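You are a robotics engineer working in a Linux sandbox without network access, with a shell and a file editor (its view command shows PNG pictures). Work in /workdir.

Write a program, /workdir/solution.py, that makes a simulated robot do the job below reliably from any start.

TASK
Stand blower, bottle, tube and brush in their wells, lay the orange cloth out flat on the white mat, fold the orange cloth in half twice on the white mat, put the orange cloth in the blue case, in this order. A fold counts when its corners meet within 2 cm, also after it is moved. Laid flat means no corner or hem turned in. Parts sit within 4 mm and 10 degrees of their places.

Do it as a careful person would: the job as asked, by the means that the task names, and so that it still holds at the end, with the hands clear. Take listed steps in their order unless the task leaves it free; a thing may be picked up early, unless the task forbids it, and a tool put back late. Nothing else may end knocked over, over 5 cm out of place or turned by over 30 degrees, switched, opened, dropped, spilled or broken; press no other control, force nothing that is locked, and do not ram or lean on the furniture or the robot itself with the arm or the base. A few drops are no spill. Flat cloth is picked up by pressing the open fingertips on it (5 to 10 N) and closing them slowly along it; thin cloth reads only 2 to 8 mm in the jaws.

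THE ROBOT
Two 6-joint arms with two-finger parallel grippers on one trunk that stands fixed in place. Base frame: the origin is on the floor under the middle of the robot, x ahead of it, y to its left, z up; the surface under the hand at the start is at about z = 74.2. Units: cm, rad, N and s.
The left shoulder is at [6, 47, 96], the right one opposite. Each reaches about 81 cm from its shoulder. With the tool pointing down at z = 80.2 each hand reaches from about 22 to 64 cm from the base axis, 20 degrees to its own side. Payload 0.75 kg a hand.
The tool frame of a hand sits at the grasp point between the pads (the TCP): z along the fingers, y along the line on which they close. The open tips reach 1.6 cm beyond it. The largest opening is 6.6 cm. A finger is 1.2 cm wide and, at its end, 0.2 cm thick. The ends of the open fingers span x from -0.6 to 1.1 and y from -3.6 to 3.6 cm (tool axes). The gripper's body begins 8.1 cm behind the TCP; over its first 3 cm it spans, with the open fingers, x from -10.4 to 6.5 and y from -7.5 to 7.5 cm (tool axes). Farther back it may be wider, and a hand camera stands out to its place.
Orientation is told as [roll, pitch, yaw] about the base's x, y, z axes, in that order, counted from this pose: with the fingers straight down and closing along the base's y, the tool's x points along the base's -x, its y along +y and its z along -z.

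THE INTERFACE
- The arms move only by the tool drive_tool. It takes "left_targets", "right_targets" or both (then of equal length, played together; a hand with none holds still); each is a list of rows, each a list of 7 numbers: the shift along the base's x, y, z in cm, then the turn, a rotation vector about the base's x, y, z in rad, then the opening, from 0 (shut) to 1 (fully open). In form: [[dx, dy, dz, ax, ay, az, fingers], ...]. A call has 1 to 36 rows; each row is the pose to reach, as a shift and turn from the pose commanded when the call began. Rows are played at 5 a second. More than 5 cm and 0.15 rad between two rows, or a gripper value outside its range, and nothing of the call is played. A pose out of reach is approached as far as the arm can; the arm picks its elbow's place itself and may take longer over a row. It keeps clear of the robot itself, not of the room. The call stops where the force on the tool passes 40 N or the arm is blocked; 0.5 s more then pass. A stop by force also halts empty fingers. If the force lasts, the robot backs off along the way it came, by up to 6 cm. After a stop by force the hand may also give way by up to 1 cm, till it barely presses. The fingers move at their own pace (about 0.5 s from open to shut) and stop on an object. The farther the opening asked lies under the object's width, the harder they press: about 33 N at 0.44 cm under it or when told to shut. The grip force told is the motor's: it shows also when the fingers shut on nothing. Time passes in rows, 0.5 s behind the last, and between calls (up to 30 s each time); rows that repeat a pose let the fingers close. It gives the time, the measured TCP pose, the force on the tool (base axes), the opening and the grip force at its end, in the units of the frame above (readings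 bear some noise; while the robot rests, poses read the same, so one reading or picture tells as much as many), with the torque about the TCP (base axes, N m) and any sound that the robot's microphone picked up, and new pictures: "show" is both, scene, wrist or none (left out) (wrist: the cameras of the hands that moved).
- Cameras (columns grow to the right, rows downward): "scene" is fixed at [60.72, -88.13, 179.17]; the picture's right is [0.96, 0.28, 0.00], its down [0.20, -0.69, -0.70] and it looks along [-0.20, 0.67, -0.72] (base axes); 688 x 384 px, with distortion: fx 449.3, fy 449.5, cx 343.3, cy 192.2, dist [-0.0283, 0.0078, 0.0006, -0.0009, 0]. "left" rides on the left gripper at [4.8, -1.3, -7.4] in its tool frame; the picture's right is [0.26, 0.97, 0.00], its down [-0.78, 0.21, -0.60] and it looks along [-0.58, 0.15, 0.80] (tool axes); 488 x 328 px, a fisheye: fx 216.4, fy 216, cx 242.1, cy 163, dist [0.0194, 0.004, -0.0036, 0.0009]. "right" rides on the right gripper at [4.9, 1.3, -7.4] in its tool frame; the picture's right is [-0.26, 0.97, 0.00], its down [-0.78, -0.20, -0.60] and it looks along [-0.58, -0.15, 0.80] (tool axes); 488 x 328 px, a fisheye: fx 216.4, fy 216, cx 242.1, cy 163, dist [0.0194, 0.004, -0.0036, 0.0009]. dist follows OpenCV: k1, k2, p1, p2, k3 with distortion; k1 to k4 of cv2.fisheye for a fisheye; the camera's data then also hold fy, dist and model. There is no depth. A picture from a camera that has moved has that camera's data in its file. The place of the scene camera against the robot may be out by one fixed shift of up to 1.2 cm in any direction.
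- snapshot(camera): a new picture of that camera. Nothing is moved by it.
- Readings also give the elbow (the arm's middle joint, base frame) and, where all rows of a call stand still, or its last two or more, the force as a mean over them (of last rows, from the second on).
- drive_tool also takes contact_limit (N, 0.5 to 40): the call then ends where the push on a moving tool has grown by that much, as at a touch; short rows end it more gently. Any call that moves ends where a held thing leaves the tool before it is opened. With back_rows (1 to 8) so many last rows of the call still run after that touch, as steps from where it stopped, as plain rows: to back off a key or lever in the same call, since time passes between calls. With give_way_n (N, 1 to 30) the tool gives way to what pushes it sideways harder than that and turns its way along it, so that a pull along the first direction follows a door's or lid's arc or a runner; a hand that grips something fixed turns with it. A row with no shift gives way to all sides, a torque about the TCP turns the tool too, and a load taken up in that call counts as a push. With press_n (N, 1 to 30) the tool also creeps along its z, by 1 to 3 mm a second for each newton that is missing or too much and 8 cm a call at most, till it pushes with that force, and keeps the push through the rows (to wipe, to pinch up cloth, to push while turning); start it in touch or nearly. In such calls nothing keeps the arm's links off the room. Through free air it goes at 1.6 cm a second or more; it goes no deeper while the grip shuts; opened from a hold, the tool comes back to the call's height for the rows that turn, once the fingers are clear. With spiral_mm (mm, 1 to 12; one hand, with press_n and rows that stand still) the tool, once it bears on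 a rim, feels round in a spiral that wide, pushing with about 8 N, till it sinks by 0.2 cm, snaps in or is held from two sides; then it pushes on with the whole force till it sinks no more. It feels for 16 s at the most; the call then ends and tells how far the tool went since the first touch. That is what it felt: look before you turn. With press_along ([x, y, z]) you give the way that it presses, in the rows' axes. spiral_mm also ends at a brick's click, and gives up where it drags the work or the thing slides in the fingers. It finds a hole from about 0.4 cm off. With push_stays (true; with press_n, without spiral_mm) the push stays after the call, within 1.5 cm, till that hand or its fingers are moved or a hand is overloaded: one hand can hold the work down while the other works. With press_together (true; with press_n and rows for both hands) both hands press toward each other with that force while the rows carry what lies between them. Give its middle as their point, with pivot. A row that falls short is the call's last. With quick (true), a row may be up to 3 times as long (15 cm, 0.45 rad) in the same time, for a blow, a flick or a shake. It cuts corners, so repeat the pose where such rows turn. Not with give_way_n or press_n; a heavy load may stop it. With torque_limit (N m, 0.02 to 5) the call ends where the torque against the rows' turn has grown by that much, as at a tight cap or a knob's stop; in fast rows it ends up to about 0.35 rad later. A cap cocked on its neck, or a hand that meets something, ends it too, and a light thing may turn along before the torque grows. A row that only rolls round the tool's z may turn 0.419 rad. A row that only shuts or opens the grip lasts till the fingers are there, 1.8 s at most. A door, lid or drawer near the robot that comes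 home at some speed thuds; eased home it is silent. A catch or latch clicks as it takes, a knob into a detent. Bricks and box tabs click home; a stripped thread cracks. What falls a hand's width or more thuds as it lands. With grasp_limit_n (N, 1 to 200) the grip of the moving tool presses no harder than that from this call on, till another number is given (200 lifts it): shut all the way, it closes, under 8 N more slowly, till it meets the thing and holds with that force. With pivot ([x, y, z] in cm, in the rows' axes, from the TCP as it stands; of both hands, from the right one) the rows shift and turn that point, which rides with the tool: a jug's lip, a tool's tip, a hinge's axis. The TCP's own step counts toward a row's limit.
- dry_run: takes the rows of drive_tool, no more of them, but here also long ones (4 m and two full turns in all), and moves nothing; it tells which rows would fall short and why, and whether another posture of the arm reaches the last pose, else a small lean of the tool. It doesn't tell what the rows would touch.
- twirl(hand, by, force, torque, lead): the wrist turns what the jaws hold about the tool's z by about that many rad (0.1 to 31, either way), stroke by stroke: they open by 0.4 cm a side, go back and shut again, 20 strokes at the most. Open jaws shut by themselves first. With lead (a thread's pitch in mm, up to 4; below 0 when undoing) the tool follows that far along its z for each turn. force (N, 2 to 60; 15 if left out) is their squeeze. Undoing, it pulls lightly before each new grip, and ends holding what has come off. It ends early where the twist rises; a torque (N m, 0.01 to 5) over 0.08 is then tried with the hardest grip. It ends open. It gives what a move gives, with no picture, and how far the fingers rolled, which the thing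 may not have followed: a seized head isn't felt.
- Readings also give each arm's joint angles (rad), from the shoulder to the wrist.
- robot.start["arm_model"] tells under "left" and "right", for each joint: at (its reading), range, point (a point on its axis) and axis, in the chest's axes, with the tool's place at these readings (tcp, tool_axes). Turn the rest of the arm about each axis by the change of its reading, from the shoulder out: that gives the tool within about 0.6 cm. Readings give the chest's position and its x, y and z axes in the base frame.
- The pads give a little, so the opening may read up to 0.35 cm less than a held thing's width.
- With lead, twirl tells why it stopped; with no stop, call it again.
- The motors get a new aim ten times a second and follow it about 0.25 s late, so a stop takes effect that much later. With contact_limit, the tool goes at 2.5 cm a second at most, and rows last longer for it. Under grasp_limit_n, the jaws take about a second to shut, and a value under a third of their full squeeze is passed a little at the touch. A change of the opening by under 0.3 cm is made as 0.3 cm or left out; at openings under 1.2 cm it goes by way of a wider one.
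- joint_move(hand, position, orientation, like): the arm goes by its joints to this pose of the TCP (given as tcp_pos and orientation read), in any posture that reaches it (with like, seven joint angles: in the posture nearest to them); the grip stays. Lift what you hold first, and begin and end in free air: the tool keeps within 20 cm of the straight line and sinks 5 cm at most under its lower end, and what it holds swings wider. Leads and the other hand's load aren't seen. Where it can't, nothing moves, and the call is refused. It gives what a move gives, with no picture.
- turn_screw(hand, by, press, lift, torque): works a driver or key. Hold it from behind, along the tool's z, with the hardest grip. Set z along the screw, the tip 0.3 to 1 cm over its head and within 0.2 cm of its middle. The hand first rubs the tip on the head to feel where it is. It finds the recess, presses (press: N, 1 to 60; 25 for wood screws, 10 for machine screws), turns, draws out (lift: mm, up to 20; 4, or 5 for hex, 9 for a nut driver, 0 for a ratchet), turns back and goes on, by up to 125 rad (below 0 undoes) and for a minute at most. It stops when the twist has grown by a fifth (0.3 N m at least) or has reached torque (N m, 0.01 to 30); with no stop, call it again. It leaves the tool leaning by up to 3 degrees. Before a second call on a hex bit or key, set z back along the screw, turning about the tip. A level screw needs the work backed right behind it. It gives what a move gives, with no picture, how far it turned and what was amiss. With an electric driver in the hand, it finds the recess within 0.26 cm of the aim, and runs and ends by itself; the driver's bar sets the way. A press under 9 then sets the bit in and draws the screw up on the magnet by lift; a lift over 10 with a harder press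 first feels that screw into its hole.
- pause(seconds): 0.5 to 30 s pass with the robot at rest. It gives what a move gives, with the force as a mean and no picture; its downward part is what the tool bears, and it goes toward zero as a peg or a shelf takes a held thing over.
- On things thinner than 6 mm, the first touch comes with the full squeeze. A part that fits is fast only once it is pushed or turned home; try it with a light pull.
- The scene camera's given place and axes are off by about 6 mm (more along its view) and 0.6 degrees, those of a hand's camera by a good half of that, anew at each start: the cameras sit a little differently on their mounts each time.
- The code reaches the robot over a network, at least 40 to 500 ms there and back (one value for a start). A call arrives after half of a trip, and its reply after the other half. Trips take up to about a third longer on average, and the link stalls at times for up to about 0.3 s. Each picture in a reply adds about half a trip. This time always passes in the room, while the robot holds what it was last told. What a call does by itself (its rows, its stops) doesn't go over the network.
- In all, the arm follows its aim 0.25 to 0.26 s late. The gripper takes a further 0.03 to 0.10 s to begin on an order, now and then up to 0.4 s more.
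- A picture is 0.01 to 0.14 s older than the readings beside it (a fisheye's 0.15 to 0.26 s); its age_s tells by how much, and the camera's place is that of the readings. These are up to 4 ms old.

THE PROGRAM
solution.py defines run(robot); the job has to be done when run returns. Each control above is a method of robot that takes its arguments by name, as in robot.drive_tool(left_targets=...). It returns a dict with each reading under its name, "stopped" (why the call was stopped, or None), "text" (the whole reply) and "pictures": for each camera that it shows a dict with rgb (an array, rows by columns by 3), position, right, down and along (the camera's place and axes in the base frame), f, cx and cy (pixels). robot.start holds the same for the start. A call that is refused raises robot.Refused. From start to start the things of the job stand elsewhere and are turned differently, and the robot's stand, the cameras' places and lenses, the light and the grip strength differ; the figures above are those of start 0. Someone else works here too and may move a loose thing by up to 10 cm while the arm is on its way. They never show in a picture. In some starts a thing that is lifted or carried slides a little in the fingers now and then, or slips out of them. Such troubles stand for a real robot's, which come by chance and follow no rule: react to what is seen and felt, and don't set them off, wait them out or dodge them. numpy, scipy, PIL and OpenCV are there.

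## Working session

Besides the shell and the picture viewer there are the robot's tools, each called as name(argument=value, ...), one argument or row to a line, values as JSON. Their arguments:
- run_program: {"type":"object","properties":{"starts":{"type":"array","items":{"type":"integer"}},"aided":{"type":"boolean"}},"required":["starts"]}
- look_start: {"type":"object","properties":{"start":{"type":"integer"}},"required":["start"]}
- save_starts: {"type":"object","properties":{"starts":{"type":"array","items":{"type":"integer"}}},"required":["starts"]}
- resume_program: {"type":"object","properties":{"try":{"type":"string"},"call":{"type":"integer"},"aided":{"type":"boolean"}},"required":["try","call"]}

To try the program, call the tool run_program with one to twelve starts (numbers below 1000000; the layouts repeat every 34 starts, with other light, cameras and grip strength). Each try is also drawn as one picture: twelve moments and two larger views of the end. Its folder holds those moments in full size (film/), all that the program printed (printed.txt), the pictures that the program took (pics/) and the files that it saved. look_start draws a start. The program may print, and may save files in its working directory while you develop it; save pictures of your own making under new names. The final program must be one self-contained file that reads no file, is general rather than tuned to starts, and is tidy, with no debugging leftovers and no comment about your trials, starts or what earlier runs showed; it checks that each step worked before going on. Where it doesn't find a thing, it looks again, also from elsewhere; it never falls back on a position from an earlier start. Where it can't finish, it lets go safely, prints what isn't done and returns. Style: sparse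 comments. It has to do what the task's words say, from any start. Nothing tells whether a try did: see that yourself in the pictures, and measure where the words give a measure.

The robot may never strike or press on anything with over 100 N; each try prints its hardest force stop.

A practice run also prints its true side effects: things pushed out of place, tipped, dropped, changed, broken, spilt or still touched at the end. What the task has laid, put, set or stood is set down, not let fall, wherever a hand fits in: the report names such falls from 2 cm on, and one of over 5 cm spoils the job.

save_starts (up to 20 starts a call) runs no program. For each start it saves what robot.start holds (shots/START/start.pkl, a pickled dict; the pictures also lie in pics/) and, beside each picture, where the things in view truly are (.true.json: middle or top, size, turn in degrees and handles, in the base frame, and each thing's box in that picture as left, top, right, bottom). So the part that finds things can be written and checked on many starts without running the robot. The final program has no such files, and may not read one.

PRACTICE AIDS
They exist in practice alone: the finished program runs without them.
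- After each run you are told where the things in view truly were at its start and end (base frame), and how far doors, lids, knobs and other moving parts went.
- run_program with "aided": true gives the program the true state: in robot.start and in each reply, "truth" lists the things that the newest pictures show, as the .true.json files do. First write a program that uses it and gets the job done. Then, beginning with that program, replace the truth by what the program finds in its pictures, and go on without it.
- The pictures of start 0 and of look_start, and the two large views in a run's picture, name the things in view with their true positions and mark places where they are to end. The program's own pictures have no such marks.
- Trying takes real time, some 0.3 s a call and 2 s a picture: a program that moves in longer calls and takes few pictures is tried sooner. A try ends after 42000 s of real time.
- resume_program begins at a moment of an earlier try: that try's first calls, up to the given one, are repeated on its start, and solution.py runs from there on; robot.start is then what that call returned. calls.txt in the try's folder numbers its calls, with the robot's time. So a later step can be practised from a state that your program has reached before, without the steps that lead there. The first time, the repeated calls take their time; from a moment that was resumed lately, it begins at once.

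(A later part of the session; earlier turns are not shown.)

View /workdir/v/a.png

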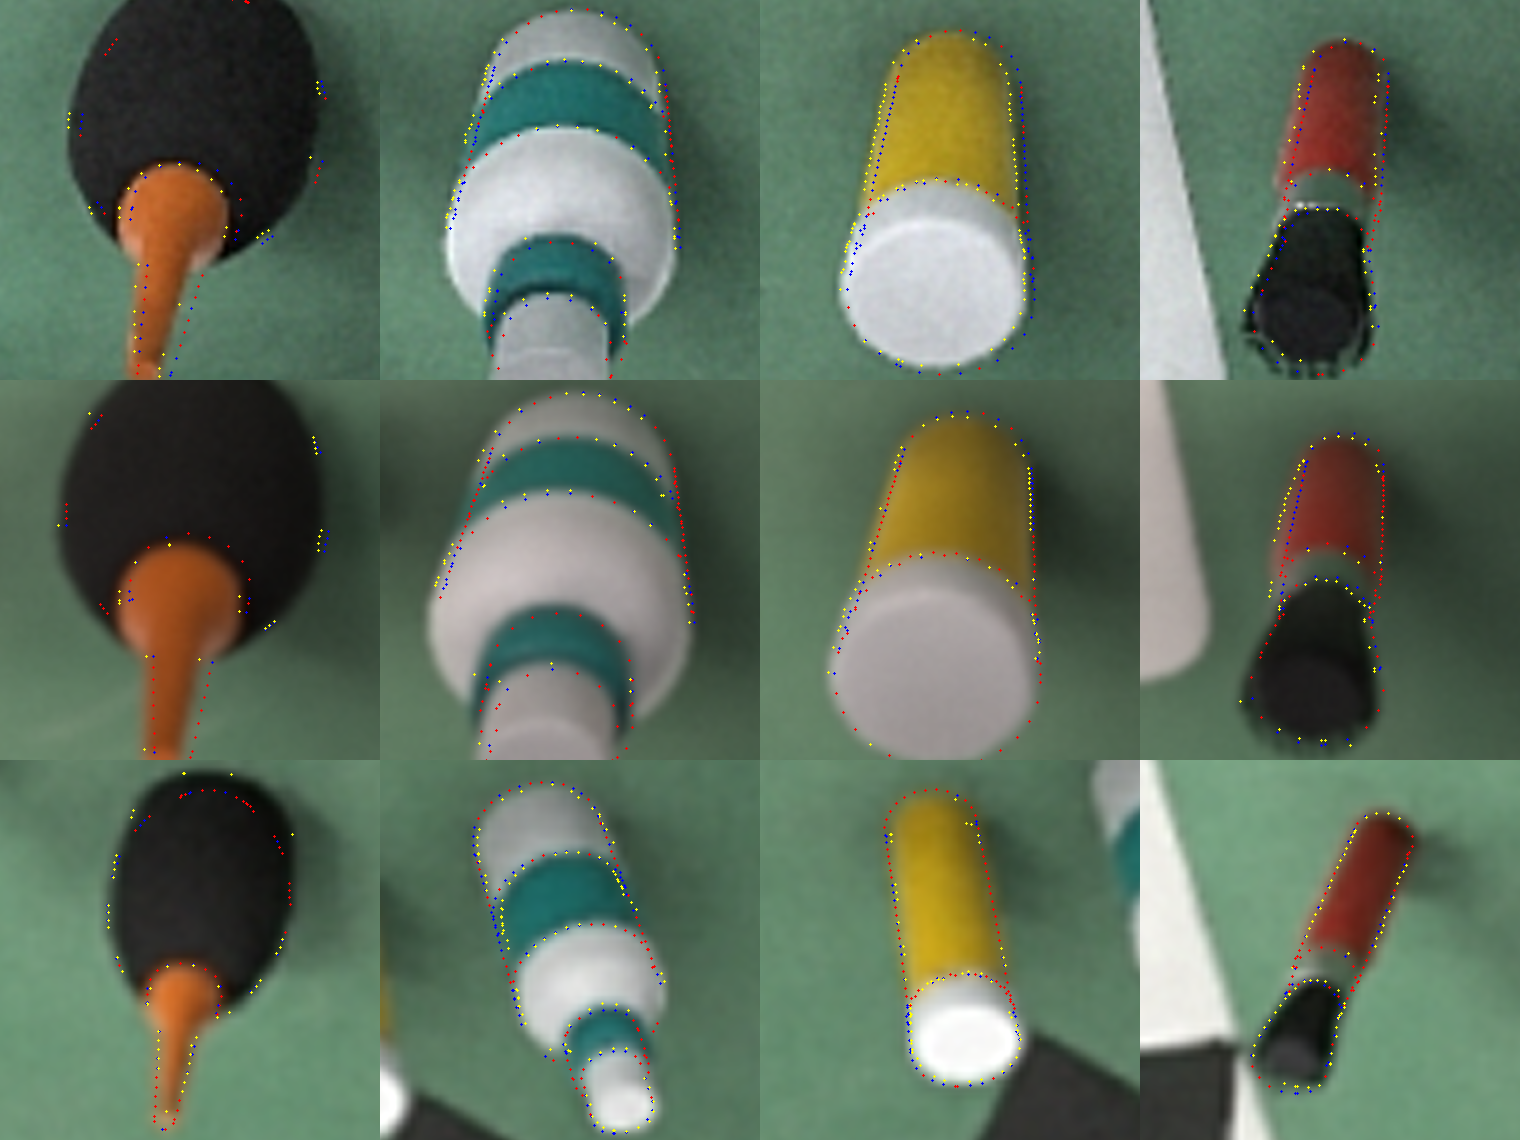

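```bash
cd /workdir; python3 - <<'E'
s=open('src/a_core.py').read()
a=s.index('        uv, normal, steps, strips = self.across(points, np.cross(outward'); b=s.index('def greenness')
s=s[:a]+'''        uv, normal, steps, strips = self.across(points, np.cross(outward, points - self.p), reach + 4)
        rgb = sample(self.colours(0.5), strips)
        like = np.lib.stride_tricks.sliding_window_view(likeness(rgb)[np.arange(len(points)), :, colours], 17, 1)
        ends = like[..., 1:8].max(-1) - like[..., 11:].min(-1) > 0.5
        change = norm(rgb[:, 10:-6] - rgb[:, 6:-10])
        j, height = peak(change, np.where(ends & (change > 7), np.sqrt(change) * (1 - 0.05 * np.abs(steps[8:-8])), 0)
                         * (change >= ndimage.maximum_filter1d(change, 3)))
        return height > 0, uv + normal * (steps[8] + 0.5 * j)[:, None], normal


'''+s[b:]
open('src/a_core.py','w').write(s)
s=open('src/c_things.py').read()
s=s.replace("for h, r in {knot for _, outline in self.parts for knot in (outline[0], outline[-1])}:","for h, r in sorted(set(zip(self.heights, self.radii))):")
s=s.replace("points - 0.06 * outward","points - 0.04 * outward").replace("points + 0.06 * outward","points + 0.04 * outward").replace("np.arange(-9, 6, 0.06)","np.arange(-9, 6, 0.04)")
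open('src/c_things.py','w').write(s)
E
./build.sh e12.py; time python3 t.py 2>&1 | grep -v Warn
```

```text
 0 | blower 0.65/0.07 0.69/0.16 0.62/0.71 0.61/0.47 | bottle    --        --        --        --     | tube 0.85/0.08 0.86/0.08    --     0.82/0.07 | brush 0.72/0.29 0.87/0.05    --     0.73/0.17
 1 | blower 0.71/0.53 0.67/0.63 0.50/0.57 0.63/0.09 | bottle 0.45/0.19 0.62/0.10    --        --     | tube 0.83/0.25 0.75/0.24 0.83/0.12 0.80/0.08 | brush 0.79/0.05 0.83/0.05    --     0.69/0.04
 2 | blower 0.72/0.11 0.70/0.53 0.63/0.11 0.67/0.14 | bottle    --        --        --        --     | tube 0.79/0.27 0.84/0.21 0.71/0.03 0.78/0.08 | brush 0.84/0.12 0.82/0.08 0.61/0.16 0.74/0.01
 3 | blower 0.73/0.11 0.65/0.21    --     0.66/0.20 | bottle 0.71/0.09    --        --        --     | tube 0.84/0.11 0.88/0.05 0.73/0.16 0.90/0.15 | brush 0.59/0.17 0.83/0.18    --     0.68/0.14
 4 | blower 0.69/0.07 0.71/0.15    --     0.69/0.13 | bottle    --        --        --        --     | tube 0.73/0.10 0.74/0.10 0.72/0.07 0.81/0.10 | brush 0.83/0.06 0.77/0.07 0.77/0.05 0.66/0.15
 5 | blower 0.73/0.23    --     0.76/0.18 0.61/0.50 | bottle 0.64/0.08 0.73/0.07 0.58/0.04 0.51/0.06 | tube 0.86/0.12 0.83/0.02    --     0.82/0.07 | brush 0.82/0.07 0.84/0.02 0.82/0.12 0.77/0.05
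 6 | blower 0.65/0.22 0.72/0.13 0.72/0.82 0.71/0.10 | bottle    --        --        --        --     | tube 0.85/0.15 0.68/0.06    --     0.81/0.06 | brush 0.82/0.28 0.82/0.12    --     0.70/0.12
 7 | blower 0.72/0.38 0.74/0.65 0.55/0.57 0.73/0.21 | bottle    --        --        --        --     | tube 0.74/0.04 0.70/0.07 0.53/0.04 0.79/0.08 | brush 0.77/0.02 0.78/0.06    --     0.58/0.10
 8 | blower 0.68/0.02 0.71/0.10 0.48/0.07 0.64/0.55 | bottle    --        --        --        --     | tube 0.82/0.06 0.78/0.07 0.61/0.10 0.78/0.06 | brush 0.84/0.10 0.77/0.05 0.79/0.12 0.77/0.08
 9 | blower 0.56/0.08 0.58/0.11 0.64/0.68 0.53/0.08 | bottle    --        --        --        --     | tube 0.81/0.09 0.82/0.08 0.54/0.02 0.83/0.05 | brush 0.83/0.03 0.83/0.02    --     0.65/0.09
10 | blower 0.70/0.73 0.73/0.66    --     0.70/0.05 | bottle    --        --        --        --     | tube 0.70/0.06    --     0.84/0.10 0.78/0.10 | brush 0.85/0.11 0.80/0.08 0.82/0.16 0.72/0.10
11 | blower 0.74/0.07 0.72/0.07    --     0.61/0.56 | bottle    --        --        --        --     | tube    --        --        --     0.81/0.07 | brush 0.85/0.08 0.79/0.05 0.77/0.04 0.69/0.10
real	0m14.348s
user	0m13.699s
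sys	0m0.835s
```

```bash
cd /workdir; cat > t2.py <<'E'
exec(open('lib.py').read())
D=[]
for s in range(12):
    V=load(f'runs/025_start{s}/views'); c=restore(Cell,None,f'runs/025_start{s}/cal')
    off=c.mat.centre-V['l0'].truth['white mat top']['top']
    D.append((V,off))
it=kit()[1]
for V,off in D[:8]:
    v=V['bottle']; t=next(x for k,x in v.truth.items() if 'bottle' in k); f=at_height(t['centre']+off,74)
    rgb=sample(v.colours(),v.project([f+h*UP+r*unit((v.p-f)*[1,1,0]) for h,r in ((4.4,1.75),(8.4,.9))])); print(rgb.round(),likeness(rgb)[:,TEAL],likeness(rgb).argmax(1))
# blower profile
def blower(x):
    a,hc,b,hb,rc,h1,h2,r2,r3=x
    hs=np.linspace(0,hb,9); rs=a*np.sqrt(np.clip(1-((hs-hc)/b)**2,.01,1))
    return Item('blower',[(ORANGE,[(hb,rc),(h1,rc),(h2,r2),(10.8,r3)]),(BLACK,list(zip(hs,rs)))],3.6,10)
def cost(x):
    it=blower(x); tot=[]
    for V,off in D:
      for k in ('blower','l1'):
        v=V[k]; t=next(x for k,x in v.truth.items() if 'blower' in k); f=at_height(t['centre']+off,74)
        P,O,C=it.outline(v.p-f); ok,px,n=v.edges(P+f,O,C,4)
        d=((px-v.project(P+f))*n).sum(1)*norm(P+f-v.p)/216
        tot.append(np.c_[P[:,2],C,d,O[:,2]][ok])
    return np.vstack(tot)
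for x in ([2.25,3.0,3.8,6.6,.82,7.1,7.6,.42,.2],):
    r=cost(x)
    for c in (BLACK,ORANGE):
        for h in np.arange(0,11,.5):
            for nm,m in (('dn',r[:,3]<-.15),('side',abs(r[:,3])<=.15),('up',r[:,3]>.15)):
                q=r[(r[:,1]==c)&(r[:,0]>=h)&(r[:,0]<h+.5)&m]
                if len(q)>10: print(c,h,nm,len(q),np.median(q[:,2]).round(2),end=' | ')
        print()
E
python3 t2.py 2>&1 | grep -v Warn
```

```text
[[23. 66. 62.]
 [23. 59. 57.]] [1. 1.] [3 3]
[[35. 87. 85.]
 [32. 79. 80.]] [1. 1.] [3 3]
[[22. 71. 68.]
 [26. 66. 65.]] [1. 1.] [3 3]
[[ 31. 104. 100.]
 [ 35. 102. 101.]] [1. 1.] [3 3]
[[ 33.  91.  85.]
 [ 42. 104. 103.]] [1. 1.] [3 3]
[[25. 96. 93.]
 [36. 97. 96.]] [1. 1.] [3 3]
[[34. 86. 80.]
 [35. 89. 88.]] [1. 1.] [3 3]
[[34. 90. 85.]
 [34. 90. 89.]] [1. 1.] [3 3]
0 0.0 dn 138 0.4 | 0 0.5 dn 151 0.39 | 0 1.0 dn 56 0.3 | 0 1.5 dn 239 0.22 | 0 1.5 side 63 0.13 | 0 2.0 dn 110 0.1 | 0 2.0 side 148 0.01 | 0 2.5 side 91 -0.01 | 0 3.0 side 255 -0.04 | 0 3.0 up 46 -0.04 | 0 3.5 side 46 -0.05 | 0 4.0 side 136 -0.06 | 0 4.0 up 180 -0.03 | 0 4.5 side 14 -0.03 | 0 4.5 up 307 -0.05 | 0 5.0 up 44 -0.05 | 0 5.5 up 165 -0.02 | 0 6.5 side 48 0.0 | 0 6.5 up 164 0.02 | 0 7.0 dn 22 0.03 | 0 7.0 side 36 0.0 | 
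5 5.5 up 21 -0.04 | 5 6.5 dn 164 -0.02 | 5 6.5 side 98 -0.01 | 5 6.5 up 11 -0.05 | 5 7.0 dn 15 0.01 | 5 7.0 side 95 -0.01 | 5 7.0 up 130 -0.04 | 5 7.5 side 26 0.01 | 5 8.0 side 42 -0.01 | 5 8.5 side 92 -0.01 | 5 9.0 side 92 0.0 | 5 9.5 side 46 0.01 | 5 10.0 side 84 0.01 | 5 10.5 side 46 -0.02 | 5 10.5 up 36 -0.0 | 
```

```bash
cd /workdir; python3 - <<'E'
s=open('src/c_things.py').read()
s=s.replace("rise = height if axes[0][2] > 0.9 else self.width / 2","rise = height if axes[0][2] > 0.9 else self.width / 2 + 0.8 * self.radius(height)")
s=s.replace('''            feet, scores = marks - height * axis, []
            side = unit(np.cross(axis, marks - view.p))[:, None]
''','''            side = unit(np.cross(axis, marks - view.p))[:, None]
            front = np.cross(axis, side)
            feet, scores = marks - height * axis - self.radius(height) * front[:, 0], []
''').replace("(r * np.cross(axis, side), ","(r * front, ")
s=s.replace("[(0, 1.3), (0.8, 1.75), (2, 2.12), (3.2, 2.22), (4.4, 2.05), (5.5, 1.6), (6.5, 0.85)]","[(0, 1.85), (0.5, 2.08), (1.4, 2.22), (2.5, 2.23), (3.5, 2.17), (4.5, 2.0), (5.3, 1.72), (6, 1.32), (6.6, 0.8)]")
s=s.replace("[(6.5, 0.85), (7.2, 0.8), (7.6, 0.45), (10.8, 0.2)]","[(6.6, 0.8), (7.1, 0.8), (7.6, 0.42), (10.8, 0.2)]")
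open('src/c_things.py','w').write(s)
E
./build.sh e12.py; time python3 t.py 2>&1 | grep -v Warn
cat > t2.py <<'E'
exec(open('lib.py').read())
D=[]
for s in range(12):
    V=load(f'runs/025_start{s}/views'); c=restore(Cell,None,f'runs/025_start{s}/cal')
    D.append((V,c.mat.centre-V['l0'].truth['white mat top']['top']))
for it in kit():
    tot=[]
    for V,off in D:
      for k in (it.name,'l1'):
        v=V[k]; t=next(x for k,x in v.truth.items() if it.name in k); f=at_height(t['centre']+off,74)
        P,O,C=it.outline(v.p-f); ok,px,n=v.edges(P+f,O,C,4)
        d=((px-v.project(P+f))*n).sum(1)*norm(P+f-v.p)/216
        tot.append(np.c_[P[:,2],C,d,O[:,2]][ok])
    r=np.vstack(tot); print(it.name)
    for c in np.unique(r[:,1]):
        for h in np.arange(0,11,1):
            for nm,m in (('v',r[:,3]<-.15),('s',abs(r[:,3])<=.15),('^',r[:,3]>.15)):
                q=r[(r[:,1]==c)&(r[:,0]>=h)&(r[:,0]<h+1)&m]
                if len(q)>30: print(f'{int(c)}:{h}{nm} {np.median(q[:,2]):.2f}',end=' ')
        print()
E
python3 t2.py 2>&1 | grep -v Warn
```

```text
 0 | blower 0.89/0.07 0.95/0.04 0.94/0.10 0.92/0.09 | bottle 0.53/0.04 0.42/0.03 0.59/0.06 0.56/0.02 | tube 0.84/0.08 0.86/0.08    --     0.81/0.07 | brush 0.72/0.29 0.87/0.05    --     0.75/0.17
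 1 | blower 0.88/0.03 0.81/0.06 0.58/0.04 0.93/0.02 | bottle 0.43/0.18 0.62/0.10    --     0.49/0.06 | tube 0.83/0.25 0.75/0.23 0.84/0.13 0.81/0.07 | brush 0.79/0.06 0.82/0.06    --     0.69/0.05
 2 | blower 0.97/0.06 0.94/0.03 0.86/0.12 0.95/0.08 | bottle 0.58/0.13 0.56/0.07    --     0.57/0.15 | tube 0.79/0.27 0.84/0.22 0.71/0.03 0.78/0.08 | brush 0.84/0.11 0.82/0.09 0.61/0.16 0.75/0.01
 3 | blower 0.87/0.17 0.94/0.19    --     0.96/0.19 | bottle 0.71/0.08 0.63/0.16    --     0.57/0.09 | tube 0.84/0.11 0.88/0.06 0.73/0.15 0.90/0.15 | brush 0.59/0.17 0.83/0.18    --     0.67/0.14
 4 | blower 0.92/0.10 0.83/0.10    --     0.96/0.08 | bottle 0.42/0.05    --     0.47/0.03    --     | tube 0.75/0.10 0.76/0.10 0.71/0.06 0.81/0.10 | brush 0.83/0.06 0.77/0.07 0.77/0.06 0.67/0.16
 5 | blower 0.99/0.09    --     0.95/0.11 0.95/0.06 | bottle 0.64/0.08 0.73/0.07 0.58/0.04 0.47/0.06 | tube 0.88/0.12 0.82/0.02    --     0.82/0.08 | brush 0.83/0.08 0.84/0.02 0.82/0.12 0.77/0.05
 6 | blower 0.92/0.23 0.95/0.12 0.91/0.24 0.91/0.11 | bottle 0.43/0.19 0.48/0.07 0.45/0.17 0.41/0.04 | tube 0.85/0.16 0.68/0.06    --     0.81/0.07 | brush 0.81/0.29 0.82/0.12    --     0.70/0.12
 7 | blower 0.90/0.11 0.92/0.09 0.74/0.09 0.95/0.15 | bottle    --        --        --        --     | tube 0.75/0.04 0.75/0.07 0.53/0.04 0.79/0.08 | brush 0.77/0.02 0.80/0.05    --     0.57/0.09
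 8 | blower 0.91/0.03 0.94/0.01 0.64/0.07 0.92/0.04 | bottle    --        --     0.61/0.11 0.64/0.07 | tube 0.83/0.07 0.78/0.07 0.61/0.10 0.78/0.06 | brush 0.84/0.10 0.76/0.05 0.79/0.12 0.77/0.08
 9 | blower 0.69/0.08 0.69/0.05 0.93/0.05 0.89/0.04 | bottle 0.67/0.11 0.62/0.09    --     0.49/0.04 | tube 0.82/0.09 0.83/0.08 0.54/0.02 0.83/0.05 | brush 0.83/0.03 0.82/0.02    --     0.65/0.09
10 | blower 0.91/0.09 0.97/0.08    --     0.96/0.08 | bottle 0.65/0.08    --     0.43/0.09 0.53/0.10 | tube 0.67/0.06    --     0.84/0.10 0.78/0.10 | brush 0.84/0.11 0.80/0.08 0.82/0.16 0.68/0.10
11 | blower 0.87/0.07 0.96/0.07    --     0.95/0.09 | bottle 0.54/0.07 0.55/0.07 0.43/0.05 0.52/0.08 | tube    --        --        --     0.81/0.07 | brush 0.85/0.08 0.79/0.05 0.77/0.04 0.68/0.10
blower
0:0v 0.06 0:0s 0.05 0:1v 0.04 0:1s -0.00 0:2s 0.00 0:3s 0.01 0:3^ 0.02 0:4s 0.04 0:4^ 0.02 0:5^ 0.02 0:6s -0.00 0:6^ 0.01 0:7s -0.01 
5:6v 0.00 5:6s -0.00 5:6^ -0.00 5:7s -0.01 5:7^ -0.00 5:8s -0.01 5:9s 0.01 5:10s -0.00 5:10^ -0.00 
bottle
1:0v -0.08 1:0s 0.00 1:1s 0.05 1:5s 0.00 1:6s -0.01 1:6^ -0.08 1:9s 0.02 1:10s 0.01 1:10^ -0.02 
3:2s -0.04 3:3v -0.02 3:3s -0.04 3:5^ -0.02 3:7v 0.10 3:7s 0.06 3:8s 0.07 3:9^ -0.06 
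tube
1:6s 0.00 1:7s -0.00 1:8s -0.02 1:8^ -0.07 
4:0v -0.11 4:0s -0.05 4:1s -0.03 4:2s -0.02 4:3s -0.02 4:4s -0.01 4:5s -0.00 4:7^ -0.01 
brush
0:7v 0.04 0:7s 0.02 0:8s 0.03 0:9v 0.06 0:9s 0.02 0:9^ -0.09 

6:0v 0.01 6:0s 0.02 6:1s 0.03 6:2s 0.02 6:3s 0.02 6:4s 0.04 6:5^ -0.03 
real	0m17.856s
user	0m17.021s
sys	0m1.001s
```

```bash
cd /workdir; python3 - <<'E'
s=open('src/a_core.py').read()
a=s.index('        like = np.lib.stride_tricks'); b=s.index('def greenness')
s=s[:a]+'''        change = norm(rgb[:, 10:-6] - rgb[:, 6:-10])
        ends = (change > 7) & (change >= ndimage.maximum_filter1d(change, 3))
        if colours is not None:
            like = np.lib.stride_tricks.sliding_window_view(likeness(rgb)[np.arange(len(points)), :, colours], 17, 1)
            ends &= like[..., 1:8].max(-1) - like[..., 11:].min(-1) > 0.5
        j, height = peak(change, np.where(ends, np.sqrt(change) * (1 - 0.05 * np.abs(steps[8:-8])), 0))
        return height > 0, uv + normal * (steps[8] + 0.5 * j)[:, None], normal


'''+s[b:]
open('src/a_core.py','w').write(s)
s=open('src/c_things.py').read()
s=s.replace("(WHITE, [(0, 1.75), (3, 1.75)])","(WHITE, [(0, 1.62), (0.15, 1.75), (3, 1.75)])").replace("(7.5, 1.4), (7.85, 0.9)]), (TEAL, [(7.85, 0.9), (9, 0.9)])","(7.4, 1.4), (7.8, 0.96)]), (TEAL, [(7.8, 0.96), (8.95, 0.96)])").replace("[(9, 0.72), (10.2, 0.72)]","[(8.95, 0.73), (10.2, 0.73)]")
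s=s.replace("[(0, 1.25), (7.2, 1.25)]","[(0, 1.1), (0.15, 1.24), (7.2, 1.25)]").replace("(8.4, 1.3)","(8.35, 1.3)").replace("[(0, 0.75), (5.9, 0.75)]","[(0, 0.77), (5.9, 0.77)]")
s=s.replace('''                found.append((view, points[seen], pixels[seen], normal[seen], (colours[seen] != WHITE) / np.sum(colours != WHITE)))
''','''                weight = np.where(colours == WHITE, 0.3, 1.0)
                found.append((view, points[seen], pixels[seen], normal[seen], weight[seen] / weight.sum()))
''').replace("best = (0.4, None)","best = (0.3, None)")
s=s.replace('''def kit():''','''class Case:
    """The case, in axes whose origin is the middle of its big compartment and whose x points to the wells."""

    FLOOR, FOAM, RIM = 74.4, 76.63, 77.0
    HALF, END = 11.2, 17.7
    WELLS = {"blower": (14.6, 8.04, 2.32), "bottle": (14.6, 1.86, 1.82), "tube": (14.6, -3.63, 1.33), "brush": (14.6, -8.62, 0.93)}

    def __init__(self, x, y, yaw):
        self.place, self.yaw = np.array([x, y, yaw]), yaw
        self.centre, self.R = np.array([x, y, 0.0]), rot(UP * yaw)

    def point(self, x, y, z):
        return self.centre + self.R @ np.array([x, y, z], float)

    def local(self, points):
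        return (np.asarray(points) - self.centre) @ self.R

    def well(self, item):
        return self.point(*self.WELLS[item.name][:2], self.FLOOR)

    def gap(self, points):
        """How far points lie outside the case, seen from above."""
        x, y, _ = np.moveaxis(self.local(points), -1, 0)
        return np.maximum(np.maximum(-x, np.abs(y)) - self.HALF, x - self.END) - 0.3

    @classmethod
    def guess(cls, view, mat):
        grid = Grid(mat.point(0, -25), (36, 42), 0.4)
        like = np.nan_to_num(likeness(grid.draw(view, view.colours(), cls.FOAM))).astype(np.float32)
        blue, dark, table = like[..., BLUE], like[..., BLACK], like[..., GREEN] + like[..., WHITE]
        offsets = at_height(Grid((0, 0), 24, 0.4).xy, 0)
        best = (120.0, None)
        for yaw in mat.yaw + np.radians(np.arange(-45, 46, 2.5)):
            trial = cls(0, 0, yaw)
            gap, strip = trial.gap(offsets), trial.local(offsets)[..., 0] > cls.HALF
            masks = (gap < 0) & ~strip, (gap < 0) & strip, (gap > 0) & (gap < 3)
            score = 0.16 * sum(cv2.filter2D(seen, -1, mask.astype(np.float32), borderType=cv2.BORDER_CONSTANT)
                               for seen, mask in zip((blue - table, 0.7 * dark - table, 0.5 * table - 0.2 * blue), masks))
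            if score.max() > best[0]:
                best = score.max(), cls(*grid.xy[np.unravel_index(score.argmax(), score.shape)], yaw)
        return best[1]

    def matched(self, view, names):
        """Fits the foam's edges and then the rims of the named wells; gives the share of the best rim and the case."""
        t = np.linspace(0.05, 0.95, 24)[:, None]
        corners = np.array([(self.HALF + 0.3, -self.HALF), (self.END, -self.HALF), (self.END, self.HALF), (self.HALF + 0.3, self.HALF)])
        sides = at_height(np.roll(corners, -1, 0) - corners, 0)
        foam = np.vstack([at_height(corner, 76.8) + t * side for corner, side in zip(corners, sides)])
        foam_out = np.repeat(np.cross(unit(sides), UP), len(t), 0)
        circle = np.array([heading(a) for a in np.linspace(0, 2 * np.pi, 40, endpoint=False)])
        rims = np.vstack([np.r_[x, y, self.FOAM] + r * circle for x, y, r in map(self.WELLS.get, names)])
        case = self
        for reach, wells in ((14, False), (6, False), (3, True), (1.5, True)):
            points, outward = (rims, np.tile(circle, (len(names), 1))) if wells else (foam, foam_out)
            world, tangents = case.centre + points @ case.R.T, np.cross(UP, outward @ case.R.T)
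            outward = np.cross(tangents, view.p - world)
            seen, pixels, normal = view.edges(world, outward, None if wells else np.full(len(points), BLACK), reach)

            def misses(x, start=case):
                moved = Case(*start.place + x * [1, 1, 0.05])
                return np.r_[((view.project(moved.centre + points @ moved.R.T) - pixels) * normal).sum(1)[seen], x * [0.3, 0.3, 3 if wells else 0.3]]

            fit = optimize.least_squares(misses, np.zeros(3), loss="cauchy", f_scale=reach / 4)
            case = Case(*case.place + fit.x * [1, 1, 0.05])
        seen[seen] = np.abs(fit.fun[:-3]) < 0.6
        return seen.reshape(len(names), -1).mean(1).max(), case


def kit():''')
open('src/c_things.py','w').write(s)
E
./build.sh e12.py; cat > t2.py <<'E'
exec(open('lib.py').read())
for s in range(12):
    V=load(f'runs/025_start{s}/views'); c=restore(Cell,None,f'runs/025_start{s}/cal')
    off=c.mat.centre-V['l0'].truth['white mat top']['top']; tr=np.r_[(V['r0'].truth['blue case top']['top']+off)[:2],0]
    out=f'{s:2}'
    for k in ('r0','r1','scene'):
        g=Case.guess(V[k],c.mat)
        if g is None: out+=' | none'; continue
        sh,m=g.matched(V[k],list(Case.WELLS)); out+=f' | {(g.place-tr)*[1,1,57]} {sh:.2f} {(m.place-tr)*[1,1,57]}'
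    print(out)
    out='    false:'
    for it in kit():
        w=[]
        for v in [V[k] for k in ('l0','l1','l2','heap','r0','r1')]+V['cal_left'][:4]:
            t=next(x for k,x in V['l0'].truth.items() if it.name in k); f=at_height(t['centre']+off,74)
            class M2(Mat):
                def on_table(self,p,margin=0): return Mat.on_table(self,p)&(norm((p-f)[:,:2])>7)
            m=M2(c.mat.centre,0)
            for lying in (False,True)[:1+(s<2)]:
                if it.find([c.left.corrected(v)] if not hasattr(v,'truth') else [v],m,lying): w.append((round(it.share,2),lying))
        out+=f' {it.name} {w}'
    print(out)
E
time python3 t2.py 2>&1 | grep -v Warn
```

```text
 0 | [0.9 0.1 0. ] 1.00 [-0.05 -0.19  0.1 ] | [0.5 0.1 0. ] 1.00 [-0.04 -0.1   0.03] | [0.1 0.1 0. ] 1.00 [ 0.01 -0.04 -0.07]
    false: blower [(np.float64(0.81), True)] bottle [(np.float64(0.43), True)] tube [] brush [(np.float64(0.31), True), (np.float64(0.72), True), (np.float64(0.69), True)]
 1 | [0.9 0.1 0. ] 0.33 [ 2.59 -0.22 -2.97] | [0.5 0.1 0. ] 1.00 [-0.06 -0.08  0.05] | [ 0.1 -0.3  0. ] 1.00 [-0.15 -0.41  1.23]
    false: blower [] bottle [] tube [] brush []
 2 | [ 0.9 -0.3  0. ] 1.00 [-0.07 -0.2   0.16] | [ 0.5 -0.3  0. ] 1.00 [-0.04 -0.14  0.23] | [-0.3  0.1  0. ] 0.70 [-0.05  0.08 -0.37]
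    false: blower [] bottle [] tube [] brush []
 3 | [0.5 0.1 0. ] 1.00 [ 0.   -0.14  0.2 ] | [0.5 0.1 0. ] 1.00 [ 0.03 -0.08  0.13] | [0.1 0.1 0. ] 1.00 [ 0.   -0.03 -0.01]
    false: blower [] bottle [] tube [(np.float64(0.4), False)] brush []
 4 | [0.5 0.1 0. ] 1.00 [-0.13 -0.1  -0.01] | [0.5 0.1 0. ] 1.00 [-0.12 -0.08  0.02] | [ 0.5 -0.7  0. ] 1.00 [ 0.   -0.07  0.09]
    false: blower [] bottle [] tube [] brush []
 5 | [ 0.9 -0.3  0. ] 1.00 [-0.03 -0.17  0.17] | [ 0.5 -0.3  0. ] 1.00 [-0.01 -0.13  0.11] | [0.1 0.1 0. ] 1.00 [ 0.02 -0.09 -0.03]
    false: blower [] bottle [] tube [] brush []
 6 | [0.9 0.1 0. ] 0.33 [ 2.95  0.86 -8.95] | [0.9 0.1 0. ] 1.00 [-0.02  0.02  0.1 ] | [ 0.1 -0.7  0. ] 1.00 [-0.02 -0.15  0.23]
    false: blower [] bottle [] tube [] brush []
 7 | [0.9 0.1 0. ] 0.38 [ 0.04 -0.25 -0.1 ] | [0.5 0.1 0. ] 1.00 [-0.04 -0.08  0.06] | [ 0.1 -0.3  0. ] 1.00 [-0.03 -0.07  0.06]
    false: blower [] bottle [] tube [] brush []
 8 | [0.9 0.1 0. ] 1.00 [-0.01 -0.11  0.13] | [0.5 0.1 0. ] 1.00 [-0.04 -0.06  0.04] | [ 0.1 -0.3  0. ] 1.00 [ 0.   -0.01  0.04]
    false: blower [] bottle [] tube [] brush []
 9 | [0.9 0.1 0. ] 0.28 [ 2.83  0.25 -5.  ] | [ 0.9 -0.3  0. ] 1.00 [ 0.01 -0.03  0.13] | [ 0.1 -0.3  0. ] 0.42 [-1.28  0.85 -7.44]
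    false: blower [] bottle [] tube [] brush []
10 | [0.9 0.1 0. ] 1.00 [-0.01 -0.18  0.36] | [0.9 0.1 0. ] 0.97 [ 0.01 -0.06  0.15] | [-0.3 -0.3  0. ] 1.00 [ 0.02 -0.07 -0.02]
    false: blower [] bottle [] tube [] brush []
11 | [0.5 0.1 0. ] 0.33 [ 2.13 -5.5  18.43] | [0.5 0.5 0. ] 1.00 [-0.03 -0.05  0.14] | [1.3 0.1 0. ] 0.90 [ 0.7   1.19 -5.15]
    false: blower [] bottle [] tube [] brush []
real	0m42.938s
user	0m40.803s
sys	0m2.227s
```

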